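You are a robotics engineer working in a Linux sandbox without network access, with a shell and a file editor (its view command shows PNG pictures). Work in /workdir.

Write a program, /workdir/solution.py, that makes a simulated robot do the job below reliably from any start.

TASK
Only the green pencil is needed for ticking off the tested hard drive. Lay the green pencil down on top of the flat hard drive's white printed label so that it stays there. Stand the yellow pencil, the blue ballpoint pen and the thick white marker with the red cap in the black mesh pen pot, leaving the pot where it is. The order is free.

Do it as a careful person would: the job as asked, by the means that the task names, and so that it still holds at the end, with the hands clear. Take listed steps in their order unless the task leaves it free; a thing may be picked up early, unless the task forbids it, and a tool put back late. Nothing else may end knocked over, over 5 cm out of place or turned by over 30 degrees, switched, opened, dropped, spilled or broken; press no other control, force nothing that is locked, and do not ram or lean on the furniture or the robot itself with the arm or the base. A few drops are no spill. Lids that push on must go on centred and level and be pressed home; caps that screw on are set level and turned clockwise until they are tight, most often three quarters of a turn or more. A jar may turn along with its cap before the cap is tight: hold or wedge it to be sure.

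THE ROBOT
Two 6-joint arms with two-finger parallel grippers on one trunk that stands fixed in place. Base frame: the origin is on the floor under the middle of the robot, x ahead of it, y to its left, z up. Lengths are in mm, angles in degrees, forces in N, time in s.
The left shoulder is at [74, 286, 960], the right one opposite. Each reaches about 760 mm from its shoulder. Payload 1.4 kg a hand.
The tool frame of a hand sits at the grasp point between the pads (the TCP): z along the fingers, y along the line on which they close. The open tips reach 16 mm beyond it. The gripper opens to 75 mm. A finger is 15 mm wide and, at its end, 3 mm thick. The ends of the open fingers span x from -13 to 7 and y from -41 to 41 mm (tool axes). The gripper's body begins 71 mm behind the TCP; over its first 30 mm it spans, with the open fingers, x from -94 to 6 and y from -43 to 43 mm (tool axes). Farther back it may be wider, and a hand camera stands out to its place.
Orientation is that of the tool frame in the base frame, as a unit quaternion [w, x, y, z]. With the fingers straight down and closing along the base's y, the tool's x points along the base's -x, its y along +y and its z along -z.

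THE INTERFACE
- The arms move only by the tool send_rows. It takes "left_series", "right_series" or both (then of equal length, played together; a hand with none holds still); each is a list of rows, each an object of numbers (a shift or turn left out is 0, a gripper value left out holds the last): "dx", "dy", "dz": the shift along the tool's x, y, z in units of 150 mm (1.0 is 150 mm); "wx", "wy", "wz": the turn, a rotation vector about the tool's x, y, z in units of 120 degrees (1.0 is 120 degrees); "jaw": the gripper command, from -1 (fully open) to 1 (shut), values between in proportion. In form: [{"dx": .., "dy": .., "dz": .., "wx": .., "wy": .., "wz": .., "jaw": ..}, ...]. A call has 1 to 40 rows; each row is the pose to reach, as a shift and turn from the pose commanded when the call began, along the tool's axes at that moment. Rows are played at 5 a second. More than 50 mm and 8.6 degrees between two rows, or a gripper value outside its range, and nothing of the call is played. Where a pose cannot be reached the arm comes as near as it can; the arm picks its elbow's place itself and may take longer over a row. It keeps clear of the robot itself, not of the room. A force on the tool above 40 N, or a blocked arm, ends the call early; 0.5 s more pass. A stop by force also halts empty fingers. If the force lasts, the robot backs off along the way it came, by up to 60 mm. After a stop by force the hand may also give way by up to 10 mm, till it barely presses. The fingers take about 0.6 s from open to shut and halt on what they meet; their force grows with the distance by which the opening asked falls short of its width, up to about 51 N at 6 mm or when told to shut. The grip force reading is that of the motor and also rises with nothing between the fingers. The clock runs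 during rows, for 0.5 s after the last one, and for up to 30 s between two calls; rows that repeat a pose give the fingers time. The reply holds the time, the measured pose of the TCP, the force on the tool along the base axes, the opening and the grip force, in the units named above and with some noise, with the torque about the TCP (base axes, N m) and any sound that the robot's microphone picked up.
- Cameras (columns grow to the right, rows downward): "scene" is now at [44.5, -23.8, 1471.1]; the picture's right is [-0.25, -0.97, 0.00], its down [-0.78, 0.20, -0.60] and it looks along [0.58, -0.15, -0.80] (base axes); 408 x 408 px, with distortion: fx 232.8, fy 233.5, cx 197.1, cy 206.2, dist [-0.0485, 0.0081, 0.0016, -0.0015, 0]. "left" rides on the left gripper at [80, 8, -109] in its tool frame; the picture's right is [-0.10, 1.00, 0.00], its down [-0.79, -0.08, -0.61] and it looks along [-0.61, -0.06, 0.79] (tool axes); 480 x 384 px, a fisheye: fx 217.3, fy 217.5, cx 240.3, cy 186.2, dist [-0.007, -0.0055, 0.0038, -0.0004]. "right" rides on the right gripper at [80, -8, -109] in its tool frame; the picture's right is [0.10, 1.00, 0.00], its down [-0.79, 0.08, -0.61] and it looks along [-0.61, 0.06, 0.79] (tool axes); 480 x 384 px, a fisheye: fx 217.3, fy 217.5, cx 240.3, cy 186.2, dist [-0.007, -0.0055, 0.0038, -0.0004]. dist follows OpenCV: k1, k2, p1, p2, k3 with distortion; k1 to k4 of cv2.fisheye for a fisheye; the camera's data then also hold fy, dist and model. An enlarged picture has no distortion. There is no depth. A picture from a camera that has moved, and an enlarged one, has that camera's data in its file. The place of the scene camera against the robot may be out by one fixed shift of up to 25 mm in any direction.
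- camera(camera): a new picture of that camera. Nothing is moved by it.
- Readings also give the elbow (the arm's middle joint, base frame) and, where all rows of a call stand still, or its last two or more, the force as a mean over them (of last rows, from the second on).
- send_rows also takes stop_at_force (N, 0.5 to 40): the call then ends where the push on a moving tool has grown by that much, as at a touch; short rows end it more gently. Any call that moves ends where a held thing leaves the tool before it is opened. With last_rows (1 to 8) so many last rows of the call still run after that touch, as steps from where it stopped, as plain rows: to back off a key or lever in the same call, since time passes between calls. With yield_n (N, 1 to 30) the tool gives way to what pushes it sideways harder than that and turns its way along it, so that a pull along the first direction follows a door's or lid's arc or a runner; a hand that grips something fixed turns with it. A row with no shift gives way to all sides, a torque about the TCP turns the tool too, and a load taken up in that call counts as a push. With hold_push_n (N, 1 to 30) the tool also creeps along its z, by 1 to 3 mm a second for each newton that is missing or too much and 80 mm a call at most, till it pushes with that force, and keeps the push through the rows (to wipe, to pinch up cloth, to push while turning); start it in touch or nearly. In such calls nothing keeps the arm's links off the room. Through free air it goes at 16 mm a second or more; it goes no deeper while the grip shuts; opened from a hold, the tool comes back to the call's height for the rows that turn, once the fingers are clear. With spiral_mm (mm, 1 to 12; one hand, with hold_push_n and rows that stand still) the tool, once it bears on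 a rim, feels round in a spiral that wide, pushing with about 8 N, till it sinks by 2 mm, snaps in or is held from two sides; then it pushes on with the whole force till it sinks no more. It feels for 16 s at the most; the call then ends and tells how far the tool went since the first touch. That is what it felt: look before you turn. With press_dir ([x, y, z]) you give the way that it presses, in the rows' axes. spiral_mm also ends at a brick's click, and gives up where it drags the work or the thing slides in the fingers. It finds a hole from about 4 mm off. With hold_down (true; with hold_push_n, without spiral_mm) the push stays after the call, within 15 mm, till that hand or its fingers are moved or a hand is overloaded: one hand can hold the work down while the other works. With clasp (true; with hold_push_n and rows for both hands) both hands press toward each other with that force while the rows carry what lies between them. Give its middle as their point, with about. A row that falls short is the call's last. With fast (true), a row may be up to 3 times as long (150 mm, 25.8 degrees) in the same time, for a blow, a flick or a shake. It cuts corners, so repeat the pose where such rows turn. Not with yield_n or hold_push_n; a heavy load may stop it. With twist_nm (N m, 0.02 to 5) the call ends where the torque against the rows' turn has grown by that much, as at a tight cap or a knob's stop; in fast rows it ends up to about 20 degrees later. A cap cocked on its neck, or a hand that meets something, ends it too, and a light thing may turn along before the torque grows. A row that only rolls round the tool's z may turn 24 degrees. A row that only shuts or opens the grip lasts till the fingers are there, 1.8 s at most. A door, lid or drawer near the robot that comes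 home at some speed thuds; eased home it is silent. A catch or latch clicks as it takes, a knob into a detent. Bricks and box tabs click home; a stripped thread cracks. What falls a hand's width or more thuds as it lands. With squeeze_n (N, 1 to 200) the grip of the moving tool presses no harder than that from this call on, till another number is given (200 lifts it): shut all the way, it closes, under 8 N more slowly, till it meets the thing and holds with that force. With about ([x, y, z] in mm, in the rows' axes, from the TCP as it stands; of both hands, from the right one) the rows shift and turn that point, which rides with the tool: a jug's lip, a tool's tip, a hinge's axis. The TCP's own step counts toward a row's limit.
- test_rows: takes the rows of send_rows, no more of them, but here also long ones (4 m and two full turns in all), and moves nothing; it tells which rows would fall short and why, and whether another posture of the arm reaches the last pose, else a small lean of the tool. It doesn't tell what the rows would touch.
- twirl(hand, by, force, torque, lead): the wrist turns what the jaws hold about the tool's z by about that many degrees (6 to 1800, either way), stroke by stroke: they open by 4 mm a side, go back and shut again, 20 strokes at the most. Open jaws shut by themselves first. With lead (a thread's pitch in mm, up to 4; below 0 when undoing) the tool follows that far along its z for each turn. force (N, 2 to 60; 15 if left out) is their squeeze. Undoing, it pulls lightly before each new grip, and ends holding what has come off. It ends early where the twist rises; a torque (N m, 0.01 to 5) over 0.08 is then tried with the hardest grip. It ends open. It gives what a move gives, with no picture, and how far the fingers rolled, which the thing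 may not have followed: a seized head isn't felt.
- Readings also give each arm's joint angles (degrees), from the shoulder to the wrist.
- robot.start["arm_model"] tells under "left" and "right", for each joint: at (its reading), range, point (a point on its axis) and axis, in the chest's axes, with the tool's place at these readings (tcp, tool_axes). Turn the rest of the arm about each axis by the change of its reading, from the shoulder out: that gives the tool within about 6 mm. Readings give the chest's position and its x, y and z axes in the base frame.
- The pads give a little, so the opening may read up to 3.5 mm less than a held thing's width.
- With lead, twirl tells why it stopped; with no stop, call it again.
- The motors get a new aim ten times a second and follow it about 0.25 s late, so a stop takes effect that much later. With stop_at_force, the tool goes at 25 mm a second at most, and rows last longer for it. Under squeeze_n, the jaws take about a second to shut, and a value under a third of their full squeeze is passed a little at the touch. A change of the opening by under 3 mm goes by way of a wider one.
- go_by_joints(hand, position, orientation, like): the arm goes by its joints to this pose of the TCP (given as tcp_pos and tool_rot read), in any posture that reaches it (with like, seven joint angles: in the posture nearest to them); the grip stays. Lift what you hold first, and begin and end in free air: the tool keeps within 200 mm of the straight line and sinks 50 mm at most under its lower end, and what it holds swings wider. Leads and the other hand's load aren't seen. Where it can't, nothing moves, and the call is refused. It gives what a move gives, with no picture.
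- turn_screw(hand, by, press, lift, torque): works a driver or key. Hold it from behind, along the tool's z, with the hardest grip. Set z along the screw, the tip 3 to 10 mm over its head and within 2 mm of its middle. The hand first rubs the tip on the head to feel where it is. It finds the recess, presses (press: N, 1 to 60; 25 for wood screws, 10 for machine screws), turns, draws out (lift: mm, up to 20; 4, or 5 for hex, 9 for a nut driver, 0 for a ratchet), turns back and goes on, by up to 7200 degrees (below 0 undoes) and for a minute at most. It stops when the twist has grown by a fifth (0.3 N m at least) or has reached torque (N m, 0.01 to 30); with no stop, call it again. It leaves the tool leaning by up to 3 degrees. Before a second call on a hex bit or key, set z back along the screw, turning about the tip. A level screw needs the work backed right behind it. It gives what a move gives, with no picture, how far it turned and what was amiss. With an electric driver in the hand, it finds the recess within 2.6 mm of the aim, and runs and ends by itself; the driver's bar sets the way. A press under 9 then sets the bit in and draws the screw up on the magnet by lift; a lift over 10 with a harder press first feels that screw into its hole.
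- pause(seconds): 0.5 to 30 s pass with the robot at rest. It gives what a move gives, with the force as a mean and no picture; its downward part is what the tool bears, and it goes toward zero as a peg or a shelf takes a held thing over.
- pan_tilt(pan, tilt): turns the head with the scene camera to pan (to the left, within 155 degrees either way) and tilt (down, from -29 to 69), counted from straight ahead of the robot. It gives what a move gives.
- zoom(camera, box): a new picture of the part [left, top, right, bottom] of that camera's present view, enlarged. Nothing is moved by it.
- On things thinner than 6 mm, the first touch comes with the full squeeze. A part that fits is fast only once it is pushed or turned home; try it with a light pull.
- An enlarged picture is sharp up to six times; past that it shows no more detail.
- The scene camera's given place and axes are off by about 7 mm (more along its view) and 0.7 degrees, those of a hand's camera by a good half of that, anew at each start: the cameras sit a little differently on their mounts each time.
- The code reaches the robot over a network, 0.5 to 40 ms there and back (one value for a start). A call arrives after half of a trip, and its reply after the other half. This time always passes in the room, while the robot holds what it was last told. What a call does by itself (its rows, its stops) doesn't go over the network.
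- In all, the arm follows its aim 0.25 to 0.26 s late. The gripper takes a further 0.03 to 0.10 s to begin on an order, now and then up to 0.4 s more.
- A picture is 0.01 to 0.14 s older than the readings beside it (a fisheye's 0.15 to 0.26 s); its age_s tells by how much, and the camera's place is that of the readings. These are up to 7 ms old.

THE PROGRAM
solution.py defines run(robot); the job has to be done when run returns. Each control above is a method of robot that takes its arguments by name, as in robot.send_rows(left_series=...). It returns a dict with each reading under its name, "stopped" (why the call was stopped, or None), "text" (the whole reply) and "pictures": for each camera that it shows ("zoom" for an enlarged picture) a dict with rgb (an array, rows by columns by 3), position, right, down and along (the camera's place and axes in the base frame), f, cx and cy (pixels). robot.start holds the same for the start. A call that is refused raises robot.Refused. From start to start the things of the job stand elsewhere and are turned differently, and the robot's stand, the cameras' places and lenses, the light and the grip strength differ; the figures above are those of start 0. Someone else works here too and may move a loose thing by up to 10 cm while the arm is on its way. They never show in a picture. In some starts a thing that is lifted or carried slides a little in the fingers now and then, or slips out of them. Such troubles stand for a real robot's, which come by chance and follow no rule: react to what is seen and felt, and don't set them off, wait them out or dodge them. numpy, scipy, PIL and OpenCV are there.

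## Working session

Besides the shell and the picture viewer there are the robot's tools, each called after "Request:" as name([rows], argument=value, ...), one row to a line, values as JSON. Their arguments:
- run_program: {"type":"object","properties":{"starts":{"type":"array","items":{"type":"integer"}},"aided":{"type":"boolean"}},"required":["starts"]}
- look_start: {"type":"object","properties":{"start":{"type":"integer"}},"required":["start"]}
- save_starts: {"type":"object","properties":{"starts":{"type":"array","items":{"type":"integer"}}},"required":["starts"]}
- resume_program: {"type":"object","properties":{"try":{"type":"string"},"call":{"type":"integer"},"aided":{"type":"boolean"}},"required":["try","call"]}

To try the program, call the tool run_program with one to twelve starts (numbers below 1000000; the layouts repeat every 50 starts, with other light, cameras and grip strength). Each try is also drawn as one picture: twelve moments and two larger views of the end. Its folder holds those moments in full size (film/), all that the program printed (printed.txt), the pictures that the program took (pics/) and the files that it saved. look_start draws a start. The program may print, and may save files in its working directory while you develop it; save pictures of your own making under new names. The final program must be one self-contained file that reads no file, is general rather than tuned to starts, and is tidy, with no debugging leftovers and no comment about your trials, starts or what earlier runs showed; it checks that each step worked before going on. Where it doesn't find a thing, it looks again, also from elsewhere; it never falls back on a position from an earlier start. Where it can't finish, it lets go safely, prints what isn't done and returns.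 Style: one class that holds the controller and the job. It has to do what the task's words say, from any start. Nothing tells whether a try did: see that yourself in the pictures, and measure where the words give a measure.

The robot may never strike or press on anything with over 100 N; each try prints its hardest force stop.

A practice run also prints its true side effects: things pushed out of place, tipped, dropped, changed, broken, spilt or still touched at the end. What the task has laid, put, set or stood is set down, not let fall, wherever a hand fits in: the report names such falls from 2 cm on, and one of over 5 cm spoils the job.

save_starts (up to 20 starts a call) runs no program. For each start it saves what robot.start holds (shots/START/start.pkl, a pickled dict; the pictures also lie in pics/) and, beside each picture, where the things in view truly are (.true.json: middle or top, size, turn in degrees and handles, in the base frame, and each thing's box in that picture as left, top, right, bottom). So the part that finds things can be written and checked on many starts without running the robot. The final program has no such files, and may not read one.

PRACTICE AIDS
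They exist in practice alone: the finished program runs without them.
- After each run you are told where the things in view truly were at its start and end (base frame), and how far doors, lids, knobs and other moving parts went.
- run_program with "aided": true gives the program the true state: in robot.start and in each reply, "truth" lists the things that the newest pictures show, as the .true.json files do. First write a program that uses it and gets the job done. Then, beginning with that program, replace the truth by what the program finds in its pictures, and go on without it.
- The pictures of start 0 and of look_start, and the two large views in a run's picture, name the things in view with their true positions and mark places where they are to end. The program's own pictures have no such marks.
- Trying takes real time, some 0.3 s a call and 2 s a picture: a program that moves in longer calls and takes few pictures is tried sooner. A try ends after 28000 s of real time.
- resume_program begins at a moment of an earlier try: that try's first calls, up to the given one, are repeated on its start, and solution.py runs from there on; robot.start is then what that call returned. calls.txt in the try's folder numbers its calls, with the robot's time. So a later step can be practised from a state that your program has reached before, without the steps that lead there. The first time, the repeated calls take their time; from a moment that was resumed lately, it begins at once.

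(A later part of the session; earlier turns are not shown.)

```bash
cd /workdir; sed -n 1,345p src/50_job.py
```

```text
class PenTidier:
    """The controller and the job. Poses are (TCP, tool axes) in the map's frame, unless said to be as read."""

    def __init__(self, robot):
        self.robot, self.now = robot, robot.start
        self.aim = {hand: self.reading(hand) for hand in OTHER}
        self.error = {hand: (np.zeros(3), np.eye(3)) for hand in OTHER}
        self.mount = {hand: np.zeros(3) for hand in OTHER}
        self.held = dict.fromkeys(OTHER)
        self.placed = set()
        self.scene, self.scene_lift, self.map, self.bench, self.edge = None, 0.0, None, None, None
        self.pot, self.pot_seen, self.pot_checked = None, False, False
        self.label, self.lying, self.standing, self.clutter = None, {}, {}, np.zeros((0, 3))
        self.tries, self.grips_tried = Counter(), Counter()
        self.random = np.random.default_rng(0)

    # ------------------------------------------------------------ where the arms are

    def reading(self, hand):
        w, x, y, z = self.now[hand + "_tool_rot"]
        return np.array(self.now[hand + "_tcp_pos"], float), Rotation.from_quat([x, y, z, w]).as_matrix()

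    def pose(self, hand):
        (tcp, axes), (shift, spin) = self.reading(hand), self.error[hand]
        return tcp + shift, spin @ axes

    def as_read(self, hand, tcp, axes):
        shift, spin = self.error[hand]
        return tcp - shift, spin.T @ axes

    def opening(self, hand):
        return self.now[hand + "_gripper_width"]

    def reach_cost(self, hand, tcp, axes):
        return 4 * shortfall(inverse(hand, *self.as_read(hand, tcp, axes))[1], 12, 2.5)

    def body(self, hand, tcp, axes, balls):
        """Centres and radii of the balls of a hand and its arm."""
        q, _ = inverse(hand, *self.as_read(hand, tcp, axes))
        elbow, knuckle, wrist, yaw_axis = forward(hand, q)[2]
        arm = [wrist, wrist - 45 * yaw_axis] + [knuckle + k * (elbow - knuckle) for k in np.linspace(0, 1, 5)]
        centres = [tcp[..., None, :] + apply(axes[..., None, :, :], balls[:, :3]),
                   np.stack(arm, -2) + self.error[hand][0]]
        return np.concatenate(centres, -2), np.concatenate([balls[:, 3], ARM_BALLS])

    def present_body(self, hand):
        return self.body(hand, *self.pose(hand), hand_balls(self.opening(hand)))

    def obstacles(self, hand, but=(), other_poses=()):
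        """What a hand has to keep clear of, but for the things named; the other arm counts where it is and will be."""
        other = OTHER[hand]
        groups = [(self.clutter, 6.0)]
        for pose in [self.pose(other), *other_poses]:
            centres, radii = self.body(other, *pose, hand_balls(self.opening(other), self.held[other]))
            groups += [(centres[radii < 30], 35.0), (centres[radii >= 30], 60.0)]
        groups += [(pen_axis(kind, pen, 3)[2:-2], PENS[kind]["radius"] + BERTH.get(kind, 0))
                   for kind, pen in {**self.lying, **self.standing}.items() if kind not in but]
        if self.pot is not None:
            angle, height = combinations(np.arange(0, 360, 6), np.arange(0, POT_RIM - BENCH_Z - 1, 6))
            groups.append((self.pot + 39 * level(angle) + height[:, None] * UP, 3.0))
        if self.label is not None and "drive" not in but:
            groups.append((drive_points(self.label, DRIVE_TOP - 3), 3.0))
        radii = sorted({radius for points, radius in groups if len(points)})
        return [(cKDTree(np.concatenate([points for points, r in groups if r == radius])), radius) for radius in radii]

    def clearance(self, hand, tcp, axes, balls, obstacles, landing=False):
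        """The least gap between the arm and the obstacles or the bench, which the tips and the pen may land on."""
        centres, radii = self.body(hand, tcp, axes, balls)
        gaps = np.minimum(distance_to(obstacles, centres), centres[..., 2] - BENCH_Z + 50 * (landing & (radii < 12)))
        return (gaps - radii).min(-1)

    # ------------------------------------------------------------ moving

    def send(self, hand, poses, opening=None, **options):
        """Plays poses as the motors read them."""
        jaw = {} if opening is None else {"jaw": float(1 - 2 * opening / FULL_OPENING)}
        for first in range(0, len(poses), 40):
            tcp, axes = self.aim[hand]
            steps = [np.concatenate([axes.T @ (p - tcp) / 150, rotvec(axes.T @ a) / 120]).tolist()
                     for p, a in poses[first:first + 40]]
            rows = [dict(zip(("dx", "dy", "dz", "wx", "wy", "wz"), step), **jaw) for step in steps]
            self.now = self.robot.send_rows(**{hand + "_series": rows}, **options)
            if self.now["stopped"]:
                self.aim[hand] = self.reading(hand)
                raise RuntimeError(self.now["stopped"])
            self.aim[hand] = poses[first:first + 40][-1]

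    def set_opening(self, hand, opening):
        self.send(hand, [self.aim[hand]] * 3, opening, squeeze_n=SQUEEZE)

    def slide(self, hand, goal, step=12.0):
        """Goes straight to a pose, keeping the lead that the command has over the lagging arm."""
        aim, here, goal = self.aim[hand], self.reading(hand), self.as_read(hand, *goal)
        end = aim[0] + goal[0] - here[0], goal[1] @ here[1].T @ aim[1]
        count = int(max(np.linalg.norm(end[0] - aim[0]) / step, np.linalg.norm(rotvec(end[1] @ aim[1].T)) / 3)) + 1
        self.send(hand, [between(aim, end, min(k / count, 1)) for k in range(1, count + 2)])

    def shift(self, hand, by, step=12.0):
        tcp, axes = self.pose(hand)
        self.slide(hand, (tcp + by, axes), step)

    def route(self, hand, goal):
        """Joint angles along a clear way to a pose: straight in the joints, or by one or two places between."""
        start, end = inverse(hand, *self.aim[hand])[0], inverse(hand, *self.as_read(hand, *goal))[0]
        balls, obstacles = hand_balls(self.opening(hand), self.held[hand]), self.obstacles(hand)
        shift, spin = self.error[hand]
        for count, spread in ((1, 0), (60, 10), (200, 25)):
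            corners = start + np.array([0, 0.3, 0.7, 1])[:, None] * (end - start) + np.zeros((count, 4, 6))
            detour = self.random.normal(0, spread, (count, 1, 6)) + self.random.normal(0, spread / 2, (count, 2, 6))
            corners[:, 1:3] = (corners[:, 1:3] + detour - [0, spread / 2, 0, 0, 0, 0]).clip(*(JOINT_RANGE + [2, -2]).T)
            share = np.linspace(0, 1, 11)[:, None]
            q = (corners[:, :-1, None] * (1 - share) + corners[:, 1:, None] * share).reshape(count, -1, 6)
            tcp, axes, _ = forward(hand, q)
            gaps = self.clearance(hand, tcp + shift, spin @ axes, balls, obstacles)
            from_ends = np.linalg.norm(tcp[:, :, None] - tcp[:1, None, [0, -1]], axis=-1)
            wanted = (gaps[:1, None, [0, -1]] - 3 + from_ends / 4).min(-1).clip(max=35)
            lack = (wanted - gaps).clip(0).max(-1) + (260 - tcp[..., 0]).clip(0).max(-1) * (self.map is not None)
            cost = 10 * lack + np.linalg.norm(np.diff(corners, axis=1), axis=-1).sum(-1)
            if self.held[hand] is not None:
                cost += 2 * (self.edge[0] + 30 - tcp[..., 0]).clip(0).mean(-1)
            if lack[cost.argmin()] < (12 if spread == 25 else 3):
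                return corners[cost.argmin()]
        raise RuntimeError(f"no clear way for the {hand} arm")

    def travel(self, hand, goal, opening=None):
        corners = self.route(hand, goal)
        way = np.concatenate([np.linspace(a, b, 120) for a, b in zip(corners, corners[1:])])
        tcp, axes, _ = forward(hand, ndimage.uniform_filter1d(np.pad(way, ((20, 20), (0, 0)), "edge"), 31, axis=0))
        turns = np.linalg.norm(rotvec(axes[1:] @ axes[:-1].transpose(0, 2, 1)), axis=1)
        pace = 1.0 if self.held[hand] is None else 0.75
        rows = np.cumsum(np.maximum(np.linalg.norm(np.diff(tcp, axis=0), axis=1) / 38, turns / 6.8) / pace)
        share = np.linspace(0, 1, int(rows[-1] * 1.15) + 3)[1:]
        picks = np.searchsorted(rows, rows[-1] * (0.75 * share + 0.25 * share ** 2 * (3 - 2 * share)))
        picks = [*np.minimum(picks + 1, len(tcp) - 1), -1]
        self.send(hand, [(tcp[i], axes[i]) for i in picks], opening)

    def park(self, hand):
        """Raises a hand out of the scene camera's view of the bench, with its fingertips before the wall."""
        side = np.sign(ARM_BASE[hand][1])
        (shift, spin), tcp = self.error[hand], np.array([470, 450 * side, 1170])
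        if np.linalg.norm(self.reading(hand)[0] - tcp) > 30:
            opening = FULL_OPENING if self.held[hand] is None else None
            self.travel(hand, (tcp + shift, spin @ tool_axes(np.array(15 * side), np.array(100))), opening)

    def come_down(self, hand, goal, heights):
        """Goes to the given heights over a pose in turn."""
        for height in heights:
            self.slide(hand, (goal[0] + height * UP, goal[1]))
            if self.reading(hand)[0][2] - self.aim[hand][0][2] > 17:
                raise RuntimeError(f"something is in the way of the {hand} hand")

    def touch_down(self, hand, goal, heights):
        """Comes down, at last in small steps, till the hand stalls for longer than friction makes it; then eases off.
        A stall high over the goal has to last longer."""
        self.come_down(hand, goal, heights)
        height, missed = self.pose(hand)[0][2] - goal[0][2], 0.0
        while missed < 4 + np.clip(height - 5, 0, 5):
            if height < -20:
                raise RuntimeError(f"the {hand} hand met nothing to set down on")
            self.shift(hand, -2.5 * UP)
            before, height = height, self.pose(hand)[0][2] - goal[0][2]
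            missed = missed + 2.5 - (before - height) if before - height < 0.9 else 0.0
        self.shift(hand, (missed - 1) * UP)

    # ------------------------------------------------------------ looking

    def scene_view(self, box):
        view = as_view(self.robot.zoom(camera="scene", box=[float(v) for v in box])["pictures"]["zoom"])
        return dict(view, position=view["position"] + self.scene_lift * UP)

    def hand_view(self, hand, box=None):
        if box is None:
            view = as_view(self.robot.camera(camera=hand)["pictures"][hand])
        else:
            view = as_view(self.robot.zoom(camera=hand, box=[float(v) for v in box])["pictures"]["zoom"])
        return dict(view, position=view["position"] + view["axes"] @ self.mount[hand])

    def on_map(self, hand, view):
        shift, spin = self.error[hand]
        return moved(view, self.reading(hand)[0], np.concatenate([rotvec(spin), shift]))

    def measure_mount(self, hand):
        """Finds where the hand's camera truly sits from where it shows the fingertips."""
        view, (tcp, axes) = self.hand_view(hand, [155, 85, 325, 255]), self.reading(hand)
        tips = tcp + (TIP_CORNER + [0, self.opening(hand) / 2, 0]) * [[1, -1, 1], [1, 1, 1]] @ axes.T
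        pixels = [finger_tip(view, guess) for guess in project(view, tips)]
        if all(pixel is not None for pixel in pixels):
            self.mount[hand] = least_squares(
                lambda x: (project(dict(view, position=view["position"] + view["axes"] @ x), tips) - pixels).ravel(),
                np.zeros(3), bounds=(-16, 16)).x

    def look(self, hand):
        """A picture of the hand's camera, fitted to the map by the bench's grain, which tells where the hand is.
        None if it does not fit."""
        raw = self.hand_view(hand)
        hidden = own_hand_mask(raw, *self.reading(hand), self.opening(hand))
        for doubt in (16, 90) if hand in self.placed else (90,):
            change = register(self.on_map(hand, raw), hidden, self.bench, self.pose(hand)[0], doubt)
            if change is not None:
                shift, spin = self.error[hand]
                self.error[hand] = shift + change[3:], turn(change[:3]) @ spin
                self.placed.add(hand)
                return self.on_map(hand, raw)
        return None

    def look_from_higher(self, hand):
        """A second look; where that does not fit the map either, the hand is taken to be off as it was before."""
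        tcp, axes = self.pose(hand)
        self.shift(hand, 65 * UP)
        view = self.look(hand) or self.on_map(hand, self.hand_view(hand))
        self.come_down(hand, (tcp, axes), [30, 0])
        return view

    def survey(self):
        """Maps the bench with the arms out of view and finds the things on it."""
        for hand in sorted(OTHER, key=lambda hand: -self.pose(hand)[0][2]):
            self.park(hand)
        self.now = self.robot.pan_tilt(pan=0, tilt=52)
        scene = as_view(self.robot.camera(camera="scene")["pictures"]["scene"])
        self.scene = dict(scene, position=scene["position"] + self.scene_lift * UP)
        tiles = [self.scene_view(box) for box in tile_boxes(self.scene)]
        if self.map is None:
            for hand in OTHER:
                self.measure_mount(hand)
            self.scene_lift = (scene["position"][2] - BENCH_Z) * (1 / map_scale(top_view(tiles)) - 1)
            for view in [self.scene, *tiles]:
                view["position"] = view["position"] + self.scene_lift * UP
        self.map = top_view(tiles)
        self.bench = grain(log_grey(self.map), self.map["rgb"].max(-1) > 0)
        self.edge = find_front_edge(self.map)
        self.pot_seen = self.note_pot([self.map])
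        self.label, self.lying = None, {}
        self.note_things(self.map)

    def missing(self):
        """The names of the things that are still needed but not found."""
        at_hand = [*self.lying, *self.standing, *(grip["kind"] for grip in self.held.values() if grip)]
        return ([kind for kind in JOB if kind not in at_hand] + ["pot"] * (not self.pot_seen)
                + ["label"] * (self.label is None))

    def note_things(self, view):
        """Seeks the label and the lying pens in a view, as far as they are not found yet."""
        self.label = self.label or find_label(view)
        for kind in JOB:
            if kind in self.missing() or kind in self.standing:
                self.note_lying_pen(view, kind)
        self.clutter = find_clutter(self.map, self.outlines(), self.edge)

    def outlines(self):
        """For each known thing, points that span it."""
        outlines = [np.concatenate([pen_axis(kind, pen, 40) + PENS[kind]["radius"] * level(angle)
                                    for angle in range(0, 360, 45)])
                    for kind, pen in {**self.lying, **self.standing}.items()]
        if self.pot is not None:
            outlines.append(self.pot_space(146))
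        if self.label is not None:
            outlines.append(np.concatenate([drive_points(self.label, z) for z in (BENCH_Z, DRIVE_TOP)]))
        return outlines

    def pot_space(self, height):
        angle, z = combinations(np.arange(0, 360, 20), (0, height))
        return self.pot + POT_OUTSIDE * level(angle) + z[:, None] * UP

    def note_pot(self, views):
        """Whether the views show the pot. If it has been moved, the pens in it go along and have to be checked."""
        pot, score = find_pot(views)
        if score > 0.33 and (self.pot is None or np.linalg.norm(pot - self.pot) > 7):
            for pen in self.standing.values():
                pen["centre"] = pen["centre"] + pot - self.pot
            self.pot, self.pot_checked = pot, False
        return score > 0.33

    def from_pot(self, kind, pen):
        return np.inf if self.pot is None else np.linalg.norm((pen_axis(kind, pen) - self.pot)[:, :2], axis=1).min()

    def note_lying_pen(self, view, kind):
        """Seeks a lying pen. One that stands in the pot looks much like one that lies right behind it."""
        pen = find_lying_pen(view, kind)
        if pen is None or self.from_pot(kind, pen) < (2 * POT_OUTSIDE if kind in self.standing else POT_INSIDE):
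            return
        if self.label is not None:
            eye = view["position"]
            raised = on_plane(eye, pen["centre"] - eye, DRIVE_TOP + PENS[kind]["radius"])
            if (np.abs(on_label(self.label, raised)) < DRIVE_SIZE / 2).all():
                pen = settle_lying_pen(view, kind, raised, bearing(pen["direction"]))
        self.standing.pop(kind, None)
        self.lying[kind] = pen

    def watch(self, hand, points, eyes, other_poses=()):
        """A look of a hand at the points, past the other arm and from another side than the eyes; or None."""
        middle = points.mean(0) * [1, 1, 0]
        azimuth, distance, height, tilt = combinations(
            np.arange(-150, 151, 10), np.arange(120, 441, 40), (1000, 1040, 1080, 1120), np.arange(10, 61, 10))
        tcp, axes = middle - distance[:, None] * level(azimuth) + height[:, None] * UP, tool_axes(azimuth, tilt)
        rays = np.einsum("nji,nkj->nki", axes, points - tcp[:, None]) - CAMERA_AT
        rise = np.degrees(np.arctan2(-rays[..., 0], rays[..., 2]))
        cost = self.reach_cost(hand, tcp, axes) + np.linalg.norm(rays, axis=-1).mean(-1) / 70
        cost += 3 * shortfall(rise.min(-1), 12, -6) + 3 * shortfall(-rise.max(-1), -46, -60)
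        cost += self.random.uniform(0, 0.6, len(cost))
        for eye in eyes:
            cost += 5 * (level(azimuth) @ level(bearing(middle - eye))) ** 6
        best = np.argsort(cost)[:700]
        tcp, axes, cost = tcp[best], axes[best], cost[best]
        gaps = self.clearance(hand, tcp, axes, hand_balls(FULL_OPENING), self.obstacles(hand, (), other_poses))
        cost += 5 * shortfall(gaps, 60, 25)
        cost += 20 * screened(tcp + axes @ CAMERA_AT, points, *self.present_body(OTHER[hand]))
        if not np.isfinite(cost.min()):
            return None
        self.travel(hand, (tcp[cost.argmin()], axes[cost.argmin()]), FULL_OPENING)
        return self.look(hand)

    def close_views(self, points, other_poses=()):
        """Enlarged views of the points: two of the free hands, and the scene camera's unless an arm hides them."""
        views, eyes = [], []
        if sum(screened(self.scene["position"], points, *self.present_body(hand)) for hand in OTHER) < 0.3:
            views.append(self.scene_view(zoom_box(self.scene, points)))
            eyes.append(self.scene["position"])
        wanted = len(views) + 2
        for hand in (self.free_hands() * 4)[:4]:
            view = self.watch(hand, points, eyes, other_poses)
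            eyes.append(self.pose(hand)[0])
            if view is not None:
                views.append(self.on_map(hand, self.hand_view(hand, zoom_box(view, points))))
            if len(views) == wanted:
                break
        if len(views) < 2:
            raise RuntimeError("the pot cannot be seen from two sides")
        return views

    def free_hands(self):
        return [hand for hand in OTHER if self.held[hand] is None]

    def check_pot(self):
        """Finds which pens stand in the pot, and how. The black one hardly shows among the others: it is kept."""
        views = self.close_views(self.pot_space(175))
        kinds = [kind for kind in FOR_THE_POT if kind in self.standing or kind in self.missing()
                 or kind in self.lying and self.from_pot(kind, self.lying[kind]) < 2 * POT_OUTSIDE]
        for kind in ["red", *kinds]:
            before = self.standing.pop(kind, None)
            pen = find_standing_pen(views, kind, self.pot, self.standing)
            if before and pen_score(views, kind, before["centre"], before["direction"]) > pen["score"] - 0.1:
                pen = dict(before, score=pen["score"])
            if pen["score"] > (0.25 if before else 0.33):
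```

```bash
cd /workdir; sed -n 346,700p src/50_job.py
```

```text
                self.standing[kind] = pen
                self.lying.pop(kind, None)
        if "black" not in self.standing:
            self.standing["black"] = find_leaning_pen(views, "black", self.pot, self.standing)
        self.pot_checked = True

    def search(self):
        """Looks over the bench with the hands' cameras for what the scene camera does not show."""
        for hand, y in product(self.free_hands(), (380, 200, 20)):
            if self.missing():
                middle = np.array([self.edge[0] + 170, y * np.sign(ARM_BASE[hand][1]), BENCH_Z])
                self.park(OTHER[hand])
                view = self.watch(hand, middle + 80 * level(np.arange(0, 360, 90)), [self.scene["position"]])
                if view is not None:
                    self.pot_seen = self.pot_seen or self.note_pot([view])
                    self.note_things(view)

    # ------------------------------------------------------------ planning

    def landing_costs(self, grip, centres, directions, rolls):
        """For each pose of a lying pen and each roll about it: the tool's pose and the cost of reaching it."""
        directions, rolls = np.broadcast_arrays(directions[:, None], np.array(rolls, float)[:, None])
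        tcp, axes = holding_poses(grip, centres[:, None], directions, turn((directions * rolls).reshape(-1, 3)).reshape(
            *rolls.shape, 3) @ -UP)
        cost = np.maximum(self.reach_cost(grip["hand"], tcp, axes), self.reach_cost(grip["hand"], tcp + 75 * UP, axes))
        return tcp, axes, cost + (rolls[..., 0] / (3.5 + PENS[grip["kind"]]["radius"])) ** 2

    def best_landing(self, grip, centres, directions, extra, rolls, obstacles):
        """The best of the ways to have the gripped pen lie at one of the poses: (cost, tool pose)."""
        tcp, axes, cost = self.landing_costs(grip, centres, directions, rolls)
        cost = cost + np.reshape(extra, (-1, 1))
        best = np.unravel_index(np.argsort(cost, axis=None)[:min(40, max(np.isfinite(cost).sum(), 1))], cost.shape)
        tcp, axes, cost = tcp[best], axes[best], cost[best]
        balls = hand_balls(2 * PENS[grip["kind"]]["radius"] + 16)
        gaps = [self.clearance(grip["hand"], tcp + rise * UP, axes, balls, obstacles, True) for rise in (0, 35, 70)]
        cost = cost + 8 * shortfall(np.min(gaps, 0), 16, 0)
        i = cost.argmin()
        return cost[i], (tcp[i], axes[i])

    def best_pick(self, grip, obstacles):
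        pen = self.lying[grip["kind"]]
        return self.best_landing(grip, pen["centre"][None], pen["direction"][None], grip["cost"],
                                 (0, -4, 4, -8, 8, -12, 12, -16, 16), obstacles)

    def slots_for(self, kind):
        """Ways for the pen to stand in the pot: centres, ways up and costs."""
        others = []
        for other, pen in self.standing.items():
            line = on_plane(pen["centre"], pen["direction"], POT_FLOOR + SLOT_LEVELS * (POT_RIM - POT_FLOOR))
            others.append(((line - self.pot)[:, :2], PENS[other]["radius"] + BERTH.get(other, 0)))
        to_come = [other for other in FOR_THE_POT if other != kind and other not in self.standing]
        foot, top, cost = pot_slots([kind, *to_come], others, -unit(self.pot[:2]), 160)
        return *standing_pose(kind, self.pot, foot, top), cost - cost.min()

    def best_insertion(self, grip, slots, obstacles, stay=False):
        """The best way to lower the gripped pen into the pot: (cost, tool pose, the height to hover over it)."""
        hand = grip["hand"]
        centres, ups, slot_cost = slots
        slot, azimuth = combinations(np.argsort(slot_cost)[:80], np.arange(-130, 131, 6))
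        slot = slot.astype(int)
        tcp, axes = holding_poses(grip, centres[slot], -grip["end"] * ups[slot], level(azimuth))
        rise = max([POT_RIM + 48, *(pen_axis(*item)[:, 2].max() for item in self.standing.items())]) + 18 - POT_FLOOR
        cost = slot_cost[slot] + np.maximum(self.reach_cost(hand, tcp, axes),
                                            self.reach_cost(hand, tcp + (rise + 25) * UP, axes))
        cost += (level(azimuth) @ level(bearing(self.pot - self.scene["position"]))).clip(0) ** 12
        if stay:
            here = self.pose(hand)
            cost += np.linalg.norm(rotvec(axes @ here[1].T), axis=1) / 10
            cost += np.linalg.norm((tcp - here[0])[:, :2], axis=1) / 15
        best = np.argsort(cost)[:min(1100, max(np.isfinite(cost).sum(), 1))]
        balls = hand_balls(2 * PENS[grip["kind"]]["radius"] + 6)
        gaps = [self.clearance(hand, tcp[best] + k * UP, axes[best], balls, obstacles) for k in (-4, 20)]
        cost = cost[best] + 20 * shortfall(np.min(gaps, 0), 10, -3)
        i = best[cost.argmin()]
        return cost.min(), (tcp[i], axes[i]), rise

    def label_spots(self, hand):
        """Ways for the pencil to lie across the label's middle: centres, directions and costs."""
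        headings = self.label["heading"] + np.arange(0, 360, 7.5)
        centres = np.tile(self.label["centre"] + PENS["green"]["radius"] * UP, (len(headings), 1))
        ends = centres[:, None] + level(headings)[:, None] * np.array([-86, -74, -62, 62, 74, 86])[:, None]
        gap = distance_to(self.obstacles(hand, ("green", "drive")), ends + 6 * UP).min(-1)
        aslant = np.sin(np.radians(headings - self.label["heading"])) ** 2
        return centres, level(headings), 6 * shortfall(gap, 16, 4) + aslant

    def free_spots(self, hand, kind):
        """Ways for a pen to lie on bare bench: centres, directions and costs."""
        x, y, heading = combinations(np.arange(30, 200, 30), np.arange(-420, 421, 35), np.arange(0, 360, 20))
        centres = np.stack([x + self.edge[0] + self.edge[1] * y, y, np.full(len(x), BENCH_Z + PENS[kind]["radius"])], 1)
        line = centres[:, None] + level(heading)[:, None] * np.linspace(-0.5, 0.5, 9)[:, None] * PENS[kind]["length"]
        inside = (line[..., 0] - self.edge[0] - self.edge[1] * line[..., 1]).min(-1)
        cost = 4 * shortfall(distance_to(self.obstacles(hand, [kind]), line).min(-1), 70, 22)
        cost += 3 * shortfall(inside, 50, 8)
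        free = np.isfinite(cost)
        return centres[free], level(heading[free]), cost[free]

    def plan(self, kind):
        """The grip for the pen; if no good one does the job from where it lies, with spots to lay it on first."""
        pen = PENS[kind]
        middle = [(pen["length"] / 2, 1), (pen["length"] / 2, -1)]
        obstacles = {hand: self.obstacles(hand, [kind]) for hand in OTHER}
        if kind == "green":
            spots = {hand: self.label_spots(hand) for hand in OTHER}
            choices = list(grips(kind, middle))
        else:
            spots = self.slots_for(kind)
            choices = list(grips(kind, zip(pen["grips"], (1, -1))))

        @cache
        def onward(i):
            grip, hand = choices[i], choices[i]["hand"]
            if kind == "green":
                return self.best_landing(grip, *spots[hand], LAYING_ROLLS, self.obstacles(hand, (kind, "drive")))[0]
            return self.best_insertion(grip, spots, obstacles[hand])[0] + 2 * ((kind, grip["end"]) == ("blue", -1))

        def pick_cost(grip):
            return self.best_pick(grip, obstacles[grip["hand"]])[0] + self.grips_tried[kind, grip["hand"], grip["end"]]

        picks = [pick_cost(grip) for grip in choices]
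        cost, i = min((pick + (onward(i) if np.isfinite(pick) else 0), i) for i, pick in enumerate(picks))
        options = [(cost, choices[i], None)]
        effort = 1 + 4 * self.tries[kind]
        if cost > effort + 1:
            centres, directions, extra = self.free_spots("left", kind)
            extra += np.linalg.norm(centres - self.lying[kind]["centre"], axis=1) / 400
            extra += np.min([self.landing_costs(grip, centres, directions, [0])[2][:, 0] + grip["cost"] + onward(i)
                             for i, grip in enumerate(choices)], 0)
            for grip in grips(kind, product(pen["length"] * np.array([0.2, 0.5, 0.8]), (1, -1))):
                cost = pick_cost(grip)
                if np.isfinite(cost):
                    cost += self.best_landing(grip, centres, directions, extra, (0, -6, 6), obstacles[grip["hand"]])[0]
                    options.append((cost + effort, grip, (centres, directions, extra)))
        cost, grip, spots = min(options, key=lambda option: option[0])
        if not np.isfinite(cost):
            raise RuntimeError(f"no way to reach the {pen['name']}")
        return dict(grip, spots=spots, tries=0)

    # ------------------------------------------------------------ handling

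    def check_hold(self, hand):
        if self.opening(hand) < 2:
            raise RuntimeError(f"the {hand} hand has lost the pen")

    def pick(self, grip):
        hand, kind = grip["hand"], grip["kind"]
        name, thickness = PENS[kind]["name"], 2 * PENS[kind]["radius"]
        obstacles = self.obstacles(hand, [kind])
        tcp, axes = self.best_pick(grip, obstacles)[1]
        self.travel(hand, (tcp + 75 * UP, axes), FULL_OPENING)
        self.come_down(hand, (tcp, axes), [50])
        view, pen = self.look(hand) or self.look_from_higher(hand), self.lying[kind]
        seen = settle_lying_pen(view, kind, pen["centre"], bearing(pen["direction"]))
        astray = np.linalg.norm(pen_axis(kind, seen) - pen_axis(kind, pen), axis=1).max()
        if seen["score"] < 0.4 or astray > 18:
            raise RuntimeError(f"the {name} is not where it was")
        pen = self.lying[kind] = seen if astray > 7 else pen
        cost, goal = self.best_pick(grip, obstacles)
        if not np.isfinite(cost):
            raise RuntimeError(f"the {name} is out of this grip's reach")
        self.set_opening(hand, thickness + 16)
        self.touch_down(hand, goal, [36, 22, 9])
        self.set_opening(hand, 0)
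        if not -4.5 < self.opening(hand) - thickness < 5:
            self.set_opening(hand, thickness + 16)
            raise RuntimeError(f"the {hand} hand has missed the {name}")
        slip = (goal[0] - self.pose(hand)[0]) @ pen["direction"]
        self.held[hand] = dict(grip, centre=grip["centre"] + slip * grip["direction"])
        del self.lying[kind]
        self.shift(hand, 85 * UP)
        self.check_hold(hand)

    def let_go(self, hand, slack, rise):
        self.check_hold(hand)
        self.set_opening(hand, 2 * (PENS[self.held[hand]["kind"]]["radius"] + slack))
        self.held[hand] = None
        self.shift(hand, rise * UP)

    def lay(self, hand, spots, onto_label=False):
        """Lays the held pen on the best of the spots."""
        grip = self.held[hand]
        cost, goal = self.best_landing(grip, *spots, LAYING_ROLLS, self.obstacles(hand, ["drive"] * onto_label))
        if not np.isfinite(cost):
            raise RuntimeError(f"no place to lay the {PENS[grip['kind']]['name']}")
        self.travel(hand, (goal[0] + 75 * UP, goal[1]))
        self.come_down(hand, goal, [50])
        view = self.look(hand) or self.look_from_higher(hand)
        if onto_label and not shows_label(view, self.label):
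            raise RuntimeError("the label is not where it was")
        self.touch_down(hand, goal, [36, 24, 12])
        self.let_go(hand, 4, 85)

    def held_pen(self, hand):
        grip, (tcp, axes) = self.held[hand], self.pose(hand)
        return dict(centre=tcp + axes @ grip["centre"], direction=axes @ grip["direction"])

    def check_held_pen(self, hand, goal):
        """Corrects the hand's place and the pen's place in it by what the other cameras show, if they show it."""
        grip, (tcp, axes), pen = self.held[hand], self.pose(hand), self.held_pen(hand)
        points = np.concatenate([self.pot_space(0)[::6], pen_axis(grip["kind"], pen, 9)])
        views = self.close_views(points, [goal])
        self.check_hold(hand)
        if not (self.note_pot(views) and self.pot_checked):
            raise RuntimeError("the pot is not where it was")
        point = tcp + axes @ grip["point"]
        pen = find_held_pen(views, grip["kind"], pen, point, axes)
        if pen is None:
            return False
        aside = pen["centre"] - point - (pen["centre"] - point) @ pen["direction"] * pen["direction"]
        self.error[hand] = self.error[hand][0] + aside, self.error[hand][1]
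        grip.update(centre=axes.T @ (pen["centre"] - tcp - aside), direction=axes.T @ pen["direction"])
        return True

    def insert(self, hand):
        """Stands the held pen in the pot, once the other hand has seen it close over its place there."""
        grip, seen = self.held[hand], False
        kind, slots = grip["kind"], self.slots_for(grip["kind"])
        for attempt in range(6):
            cost, goal, rise = self.best_insertion(grip, slots, self.obstacles(hand), stay=attempt > 0)
            if not np.isfinite(cost):
                break
            tcp, axes = self.pose(hand)
            aside, turned = np.linalg.norm((goal[0] - tcp)[:2]), np.linalg.norm(rotvec(goal[1] @ axes.T))
            if seen and aside < 20 and turned < 9:
                self.come_down(hand, goal, [rise + 14, rise])
                self.lower_into_pot(hand, goal, rise)
                return
            self.travel(hand, (goal[0] + (rise + 25) * UP, goal[1]))
            self.come_down(hand, goal, [rise + 10 * (attempt == 0)])
            seen = self.check_held_pen(hand, goal)
        raise RuntimeError(f"no way to stand the {PENS[kind]['name']} in the pot")

    def lower_into_pot(self, hand, goal, rise):
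        kind, self.pot_checked = self.held[hand]["kind"], False
        self.touch_down(hand, goal, np.linspace(rise - 14, 11, 9))
        if self.pose(hand)[0][2] - goal[0][2] > 12:
            raise RuntimeError(f"the {PENS[kind]['name']} does not go down to the pot's floor")
        room = self.clearance(hand, *self.pose(hand), hand_balls(2 * PENS[kind]["radius"]), self.obstacles(hand))
        self.standing[kind] = self.held_pen(hand)
        self.let_go(hand, np.clip(room - 8, 3, 8), 90)

    # ------------------------------------------------------------ the job

    def undone(self):
        kinds = [kind for kind in FOR_THE_POT if kind not in self.standing]
        pencil = self.lying.get("green")
        if not (pencil and self.label) or (np.abs(on_label(self.label, pencil["centre"])) > LABEL_SIZE / 2 - 12).any():
            kinds.append("green")
        return kinds

    def take_stock(self):
        """Finds out where everything is now."""
        self.survey()
        if self.pot_seen and (not self.pot_checked or set(self.missing()) & set(FOR_THE_POT)):
            self.check_pot()
        self.search()
        if self.pot_seen and not self.pot_checked:
            self.check_pot()
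        for hand in OTHER:
            self.park(hand)

    def place_missing(self, kind):
        return ("label" if kind == "green" else "pot") in self.missing()

    def deliver(self, hand):
        """Takes the held pen to its place, or lays it on the bench to be gripped anew."""
        grip = self.held[hand]
        kind, grip["tries"] = grip["kind"], grip["tries"] + 1
        if grip["tries"] > 2 or self.place_missing(kind):
            self.lay(hand, self.free_spots(hand, kind))
        elif grip["spots"] is not None:
            self.lay(hand, grip["spots"])
        elif kind == "green":
            self.lay(hand, self.label_spots(hand), onto_label=True)
        else:
            self.insert(hand)

    def step(self):
        """Does the next thing; False if there is nothing left to try."""
        self.take_stock()
        if not any(self.held.values()):
            kinds = [kind for kind in self.undone() if self.tries[kind] < 6]
            if not kinds:
                return False
            kind = min(kinds, key=lambda kind: self.tries[kind] // 3)
            if kind in self.missing() or self.place_missing(kind):
                self.tries[kind] += 3
                raise RuntimeError("not in sight: " + ", ".join(self.missing()))
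            self.tries[kind] += 1
            grip = self.plan(kind)
            self.grips_tried[kind, grip["hand"], grip["end"]] += 1
            self.pick(grip)
        self.deliver(next(hand for hand in OTHER if self.held[hand]))
        return True

    def recover(self):
        """Takes the hands straight up, and sets their commands to where they are."""
        for hand in OTHER:
            if self.held[hand] is not None and self.opening(hand) < 2:
                self.held[hand], self.pot_checked = None, False
            tcp = self.pose(hand)[0]
            over_pot = self.pot is not None and np.linalg.norm((tcp - self.pot)[:2]) < 2 * POT_OUTSIDE
            self.shift(hand, max((1090 if over_pot else 860) - tcp[2], 0) * UP)
            self.aim[hand] = self.reading(hand)
            self.now = self.robot.go_by_joints(hand=hand, position=self.now[hand + "_tcp_pos"],
                                               orientation=self.now[hand + "_tool_rot"],
                                               like=self.now[hand + "_joint angles"])

    def work(self):
        troubles = (RuntimeError, self.robot.Refused)
        for _ in range(24):
            try:
                if not self.step():
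                    break
            except troubles as trouble:
                print("Trying again:", trouble)
                with suppress(*troubles):
                    self.recover()
        for hand in OTHER:
            with suppress(*troubles):
                if self.held[hand] is not None:
                    self.lay(hand, self.free_spots(hand, self.held[hand]["kind"]))
                self.park(hand)
        print("Not done: " + ", ".join(PENS[kind]["name"] for kind in self.undone()) if self.undone() else "Done.")


def run(robot):
    PenTidier(robot).work()
```

```bash
cd /workdir; cat dev/hooks.py dev/replay.py dev/trace.py dev/cat.py; cat /tmp/ed.py
```

```text
# ---- development hooks (not part of the final program)
import pickle, time, traceback
np.set_printoptions(precision=1, suppress=True, linewidth=200)
LOG = []; REC = []; CNT = [0]
def log(*a): LOG.append(f'[{len(REC)}] ' + ' '.join(str(x) for x in a))
class Recorder:
    def __init__(s, robot): s._r = robot; s.start = robot.start; s.Refused = robot.Refused; s.truth = robot.start.get('truth', [])
    def __getattr__(s, n):
        def f(**kw):
            r = getattr(s._r, n)(**kw); REC.append((n, kw, r)); s.truth = r.get('truth', s.truth)
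            if r.get('stopped'): log('STOP', r['stopped'][:200])
            for l in r.get('text', '').split('\n'):
                if 'sound' in l or 'heard' in l: log('SOUND', l[:150])
            return r
        return f
def near_truth(j, name, p):
    T = [t for t in j.robot.truth if t['name'] == name and 'centre' in t]
    return min(T, key=lambda t: np.linalg.norm(np.array(t['centre']) - p)) if T else None
NAME = dict(marker='marker pen', blue='pen', red='pen', black='pen', yellow='pencil', green='pencil')
def rel_err(j, kind, pen):
    pot = near_truth(j, 'pen pot', j.pot)
    if pot is None: return ''
    off = np.array(pot['centre']) - j.pot - 49 * UP; t = near_truth(j, NAME[kind], pen['centre'] + off)
    return '' if t is None else f"err {(pen['centre'] + off - t['centre']).round().astype(int)}"
def draw(j, views, pens, tag):
    ims = []
    for v in views:
        im = (255 * (v['rgb'].clip(0, 255) / 255.) ** .7).astype(np.uint8)[:, :, ::-1].copy()
        for k, p in pens.items():
            for q in project(v, pen_axis(k, p, 12)): cv2.circle(im, tuple(np.clip(q, -999, 999).astype(int).tolist()), 1, (255, 0, 255), -1)
        if j.pot is not None:
            for r, z in POT_RINGS:
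                for q in project(v, j.pot * [1, 1, 0] + z * UP + r * level(np.arange(0, 360, 20.))): cv2.circle(im, tuple(np.clip(q, -999, 999).astype(int).tolist()), 1, (0, 255, 255), -1)
        ims.append(cv2.resize(im, (int(im.shape[1] * 408 / im.shape[0]), 408)))
    CNT[0] += 1; cv2.imwrite(f'dbg_{len(REC):03d}_{tag}.jpg', np.hstack(ims))
def safe(f):
    def g(*a, **k):
        try: f(*a, **k)
        except Exception: log('HOOK', traceback.format_exc()[-200:])
    return g
def hook(name, after):
    after = safe(after)
    f = getattr(PenTidier, name)
    def g(s, *a, **k):
        t0 = time.process_time(); r = f(s, *a, **k); after(s, r, time.process_time() - t0, *a, **k); return r
    setattr(PenTidier, name, g)
def fhook(name, after):
    after = safe(after)
    f = globals()[name]
    def g(*a, **k):
        r = f(*a, **k); after(r, *a, **k); return r
    globals()[name] = g
PREV = {}
def h_look(s, r, dt, hand):
    if r is None: log('LOOK FAILED', hand, s.pose(hand)[0]); return
    e = np.r_[s.error[hand][0], rotvec(s.error[hand][1])]; log('  look', hand, e, 'd', e - PREV.get(hand, e)); PREV[hand] = e
    r['hidden'] = 1
    if s.pose(hand)[0][2] < 900: draw(s, [r], s.lying, 'look')
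hook('look', h_look)
hook('watch', lambda s, r, dt, hand, *a: r is None and log('WATCH FAILED', hand))
hook('survey', lambda s, r, dt: log('survey', f'lift {s.scene_lift:.0f} pot', s.pot, 'label', s.label and round(s.label['score'], 2), {k: round(float(p['score']), 2) for k, p in s.lying.items()}, f'{dt:.0f}s'))
hook('measure_mount', lambda s, r, dt, hand: log('mount', hand, s.mount[hand]))
hook('plan', lambda s, r, dt, kind: log('PLAN', kind, r['hand'], r['end'], 'pitch', np.degrees(np.arcsin(r['direction'][2] * r['end'])).round(), 'restage' if r['spots'] else '', f'{dt:.0f}s'))
def h_touch(s, r, dt, hand, goal, hs):
    log('touch', s.pose(hand)[0] - goal[0], rotvec(s.pose(hand)[1] @ goal[1].T), 'F', s.now[hand + '_force'], f'lag {s.reading(hand)[0][2] - s.aim[hand][0][2]:.1f}')
    if s.held[hand] and s.pose(hand)[0][2] > 850:
        k = s.held[hand]['kind']; p = s.held_pen(hand); log('  release', k, slot(s, p), rel_err(s, k, p))
def slot(s, p):
    a, b = (on_plane(p['centre'], p['direction'], z) - s.pot for z in (POT_FLOOR, POT_RIM))
    return f"{np.linalg.norm(a[:2]):.0f}@{bearing(a):.0f}>{np.linalg.norm(b[:2]):.0f}@{bearing(b):.0f} {np.degrees(np.arccos(abs(p['direction'][2]))):.0f}deg"
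hook('touch_down', h_touch)
hook('set_opening', lambda s, r, dt, hand, o: o == 0 and log('grip', s.opening(hand), s.now[hand + '_grip_force']))
VIEWS = []
hook('close_views', lambda s, r, dt, *a: VIEWS.__setitem__(slice(None), r))
def h_pens(s, r, dt):
    log('standing', '; '.join(f"{k} {p['score']:.2f} {slot(s, p)} {rel_err(s, k, p)}" for k, p in s.standing.items()))
    draw(s, VIEWS, s.standing, 'pot')
hook('check_pot', h_pens)
J = []
def h_held(r, views, kind, pen, *a):
    if r is None: log('HELD NOT SEEN', kind, len(views)); draw(J[0], views, {kind: pen}, 'unseen'); return
    log('held', kind, f"{r['score']:.2f}", [round(float(pen_score([v], kind, r['centre'], r['direction'])), 2) for v in views], 'shift', r['centre'] - pen['centre'], f"{np.degrees(np.arccos(min(1, r['direction'] @ pen['direction']))):.1f}deg", rel_err(J[0], kind, r)); draw(J[0], views, {kind: r}, 'held')
fhook('find_held_pen', h_held)
fhook('find_pot', lambda r, views: log('  pot', r[0][:2], f'{r[1]:.2f}'))
_settle = settle_lying_pen
def h_settle(r, view, kind, centre, heading):
    if 'hidden' in view: log('  seen', kind, f"{r['score']:.2f}", r['centre'] - centre, f"{bearing(r['direction']) - heading:.1f}")
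fhook('settle_lying_pen', h_settle)
fhook('settle_label', lambda r, view, centre, heading: 'hidden' in view and log('  seen label', f"{r['score']:.2f}", r['centre'] - centre, sample(colours(view)['white'], project(view, drive_points(r, DRIVE_TOP))).mean().round(2)))
def h_ins(s, r, dt, grip, slots, obstacles, stay=False):
    if s.held[grip['hand']] is not None:
        gap = s.clearance(grip['hand'], *r[1], hand_balls(2 * PENS[grip['kind']]['radius'] + 6), obstacles)
        log('  insertion', f'cost {r[0]:.1f} gap {gap:.0f} az {bearing(r[1][1][:, 2]):.0f} tilt {np.degrees(np.arccos(-r[1][1][2, 2])):.0f} rise {r[2]:.0f}')
hook('best_insertion', h_ins)
_print = print
def print(*a):
    log('PRINT', *a); _print(f'[{len(REC)}]', *[str(x)[:110] for x in a])
def run(robot):
    j = PenTidier(Recorder(robot)); J.append(j)
    try: j.work()
    except Exception:
        log(traceback.format_exc()); _print(traceback.format_exc()[-400:])
    open('log.txt', 'w').write('\n'.join(LOG) + '\n')
    pickle.dump((robot.start, REC), open('rec.pkl', 'wb'))
import pickle,sys,os
class Stop(BaseException): pass
def replay(run,n):
    """state of the run's own program just before call n+1"""
    g={}; src=open(f'/workdir/runs/{run}/solution.py').read().split('# ---- development hooks')[0]; exec(compile(src,'sol','exec'),g)
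    start,REC=pickle.load(open(f'/workdir/runs/{run}/rec.pkl','rb'))
    class R:
        Refused=KeyError; i=0
        def __getattr__(s,name):
            def f(**kw):
                if s.i>=n: raise Stop()
                assert REC[s.i][0]==name,(s.i,name,REC[s.i][0]); s.i+=1; return REC[s.i-1][2]
            return f
    r=R(); r.start=start; j=g['PenTidier'](r)
    try: j.work()
    except Stop: pass
    return j,g,REC
exec(open('dev/lib.py').read())
start,REC=pickle.load(open(f'runs/{sys.argv[1]}/rec.pkl','rb')); a,b=int(sys.argv[2]),int(sys.argv[3])
aim={h:rd(start,h) for h in OTHER}
for i,(n,kw,r) in enumerate(REC,1):
    if n=='send_rows':
        h='left' if 'left_series' in kw else 'right'; row=kw[h+'_series'][-1]; p,R=aim[h]
        d=R@np.array([row[k] for k in('dx','dy','dz')])*150; aim[h]=(p+d,R@turn(np.array([row[k] for k in('wx','wy','wz')])*120))
        if r['stopped']: aim[h]=rd(r,h)
        if a<=i<=b: print(i,h[0],len(kw[h+'_series']),'cmd',d,'at',rd(r,h)[0],'lag',rd(r,h)[0]-aim[h][0],'dq',inverse(h,*rd(r,h))[0]-inverse(h,*aim[h])[0],'F',r[h+'_force'],'w',r[h+'_gripper_width'],r['stopped'] or '')
    elif a<=i<=b and len(sys.argv)>4:
        print(i,n,[(t['name'],t['centre'],t['tilt']) for t in r.get('truth',[]) if 'centre' in t and t['centre'][2]>800 and 'pen' in t['name']])
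import cv2,sys,numpy as np
ims=[cv2.imread(f) for f in sys.argv[2:]]; n=int(sys.argv[1]); w=max(i.shape[1] for i in ims); h=max(i.shape[0] for i in ims)
ims=[np.pad(i,((0,h-i.shape[0]),(0,w-i.shape[1]),(0,0))) for i in ims]; ims+=[0*ims[0]]*(-len(ims)%n)
cv2.imwrite('/tmp/p.png',np.vstack([np.hstack(ims[i:i+n]) for i in range(0,len(ims),n)]))
def sub(f,a,b):
    s=open(f).read(); assert s.count(a)==1,(f,a,s.count(a)); open(f,'w').write(s.replace(a,b))
def repl(f,start,end,new):
    s=open(f).read(); assert s.count(start)==1,(start,s.count(start)); a=s.index(start); b=s.index(end,a+1) if end else len(s); open(f,'w').write(s[:a]+new+s[b:])
H,GE,P,T,G,J=('/workdir/src/'+n for n in('00_head.py','10_geometry.py','20_pictures.py','30_things.py','40_grips.py','50_job.py'))
```

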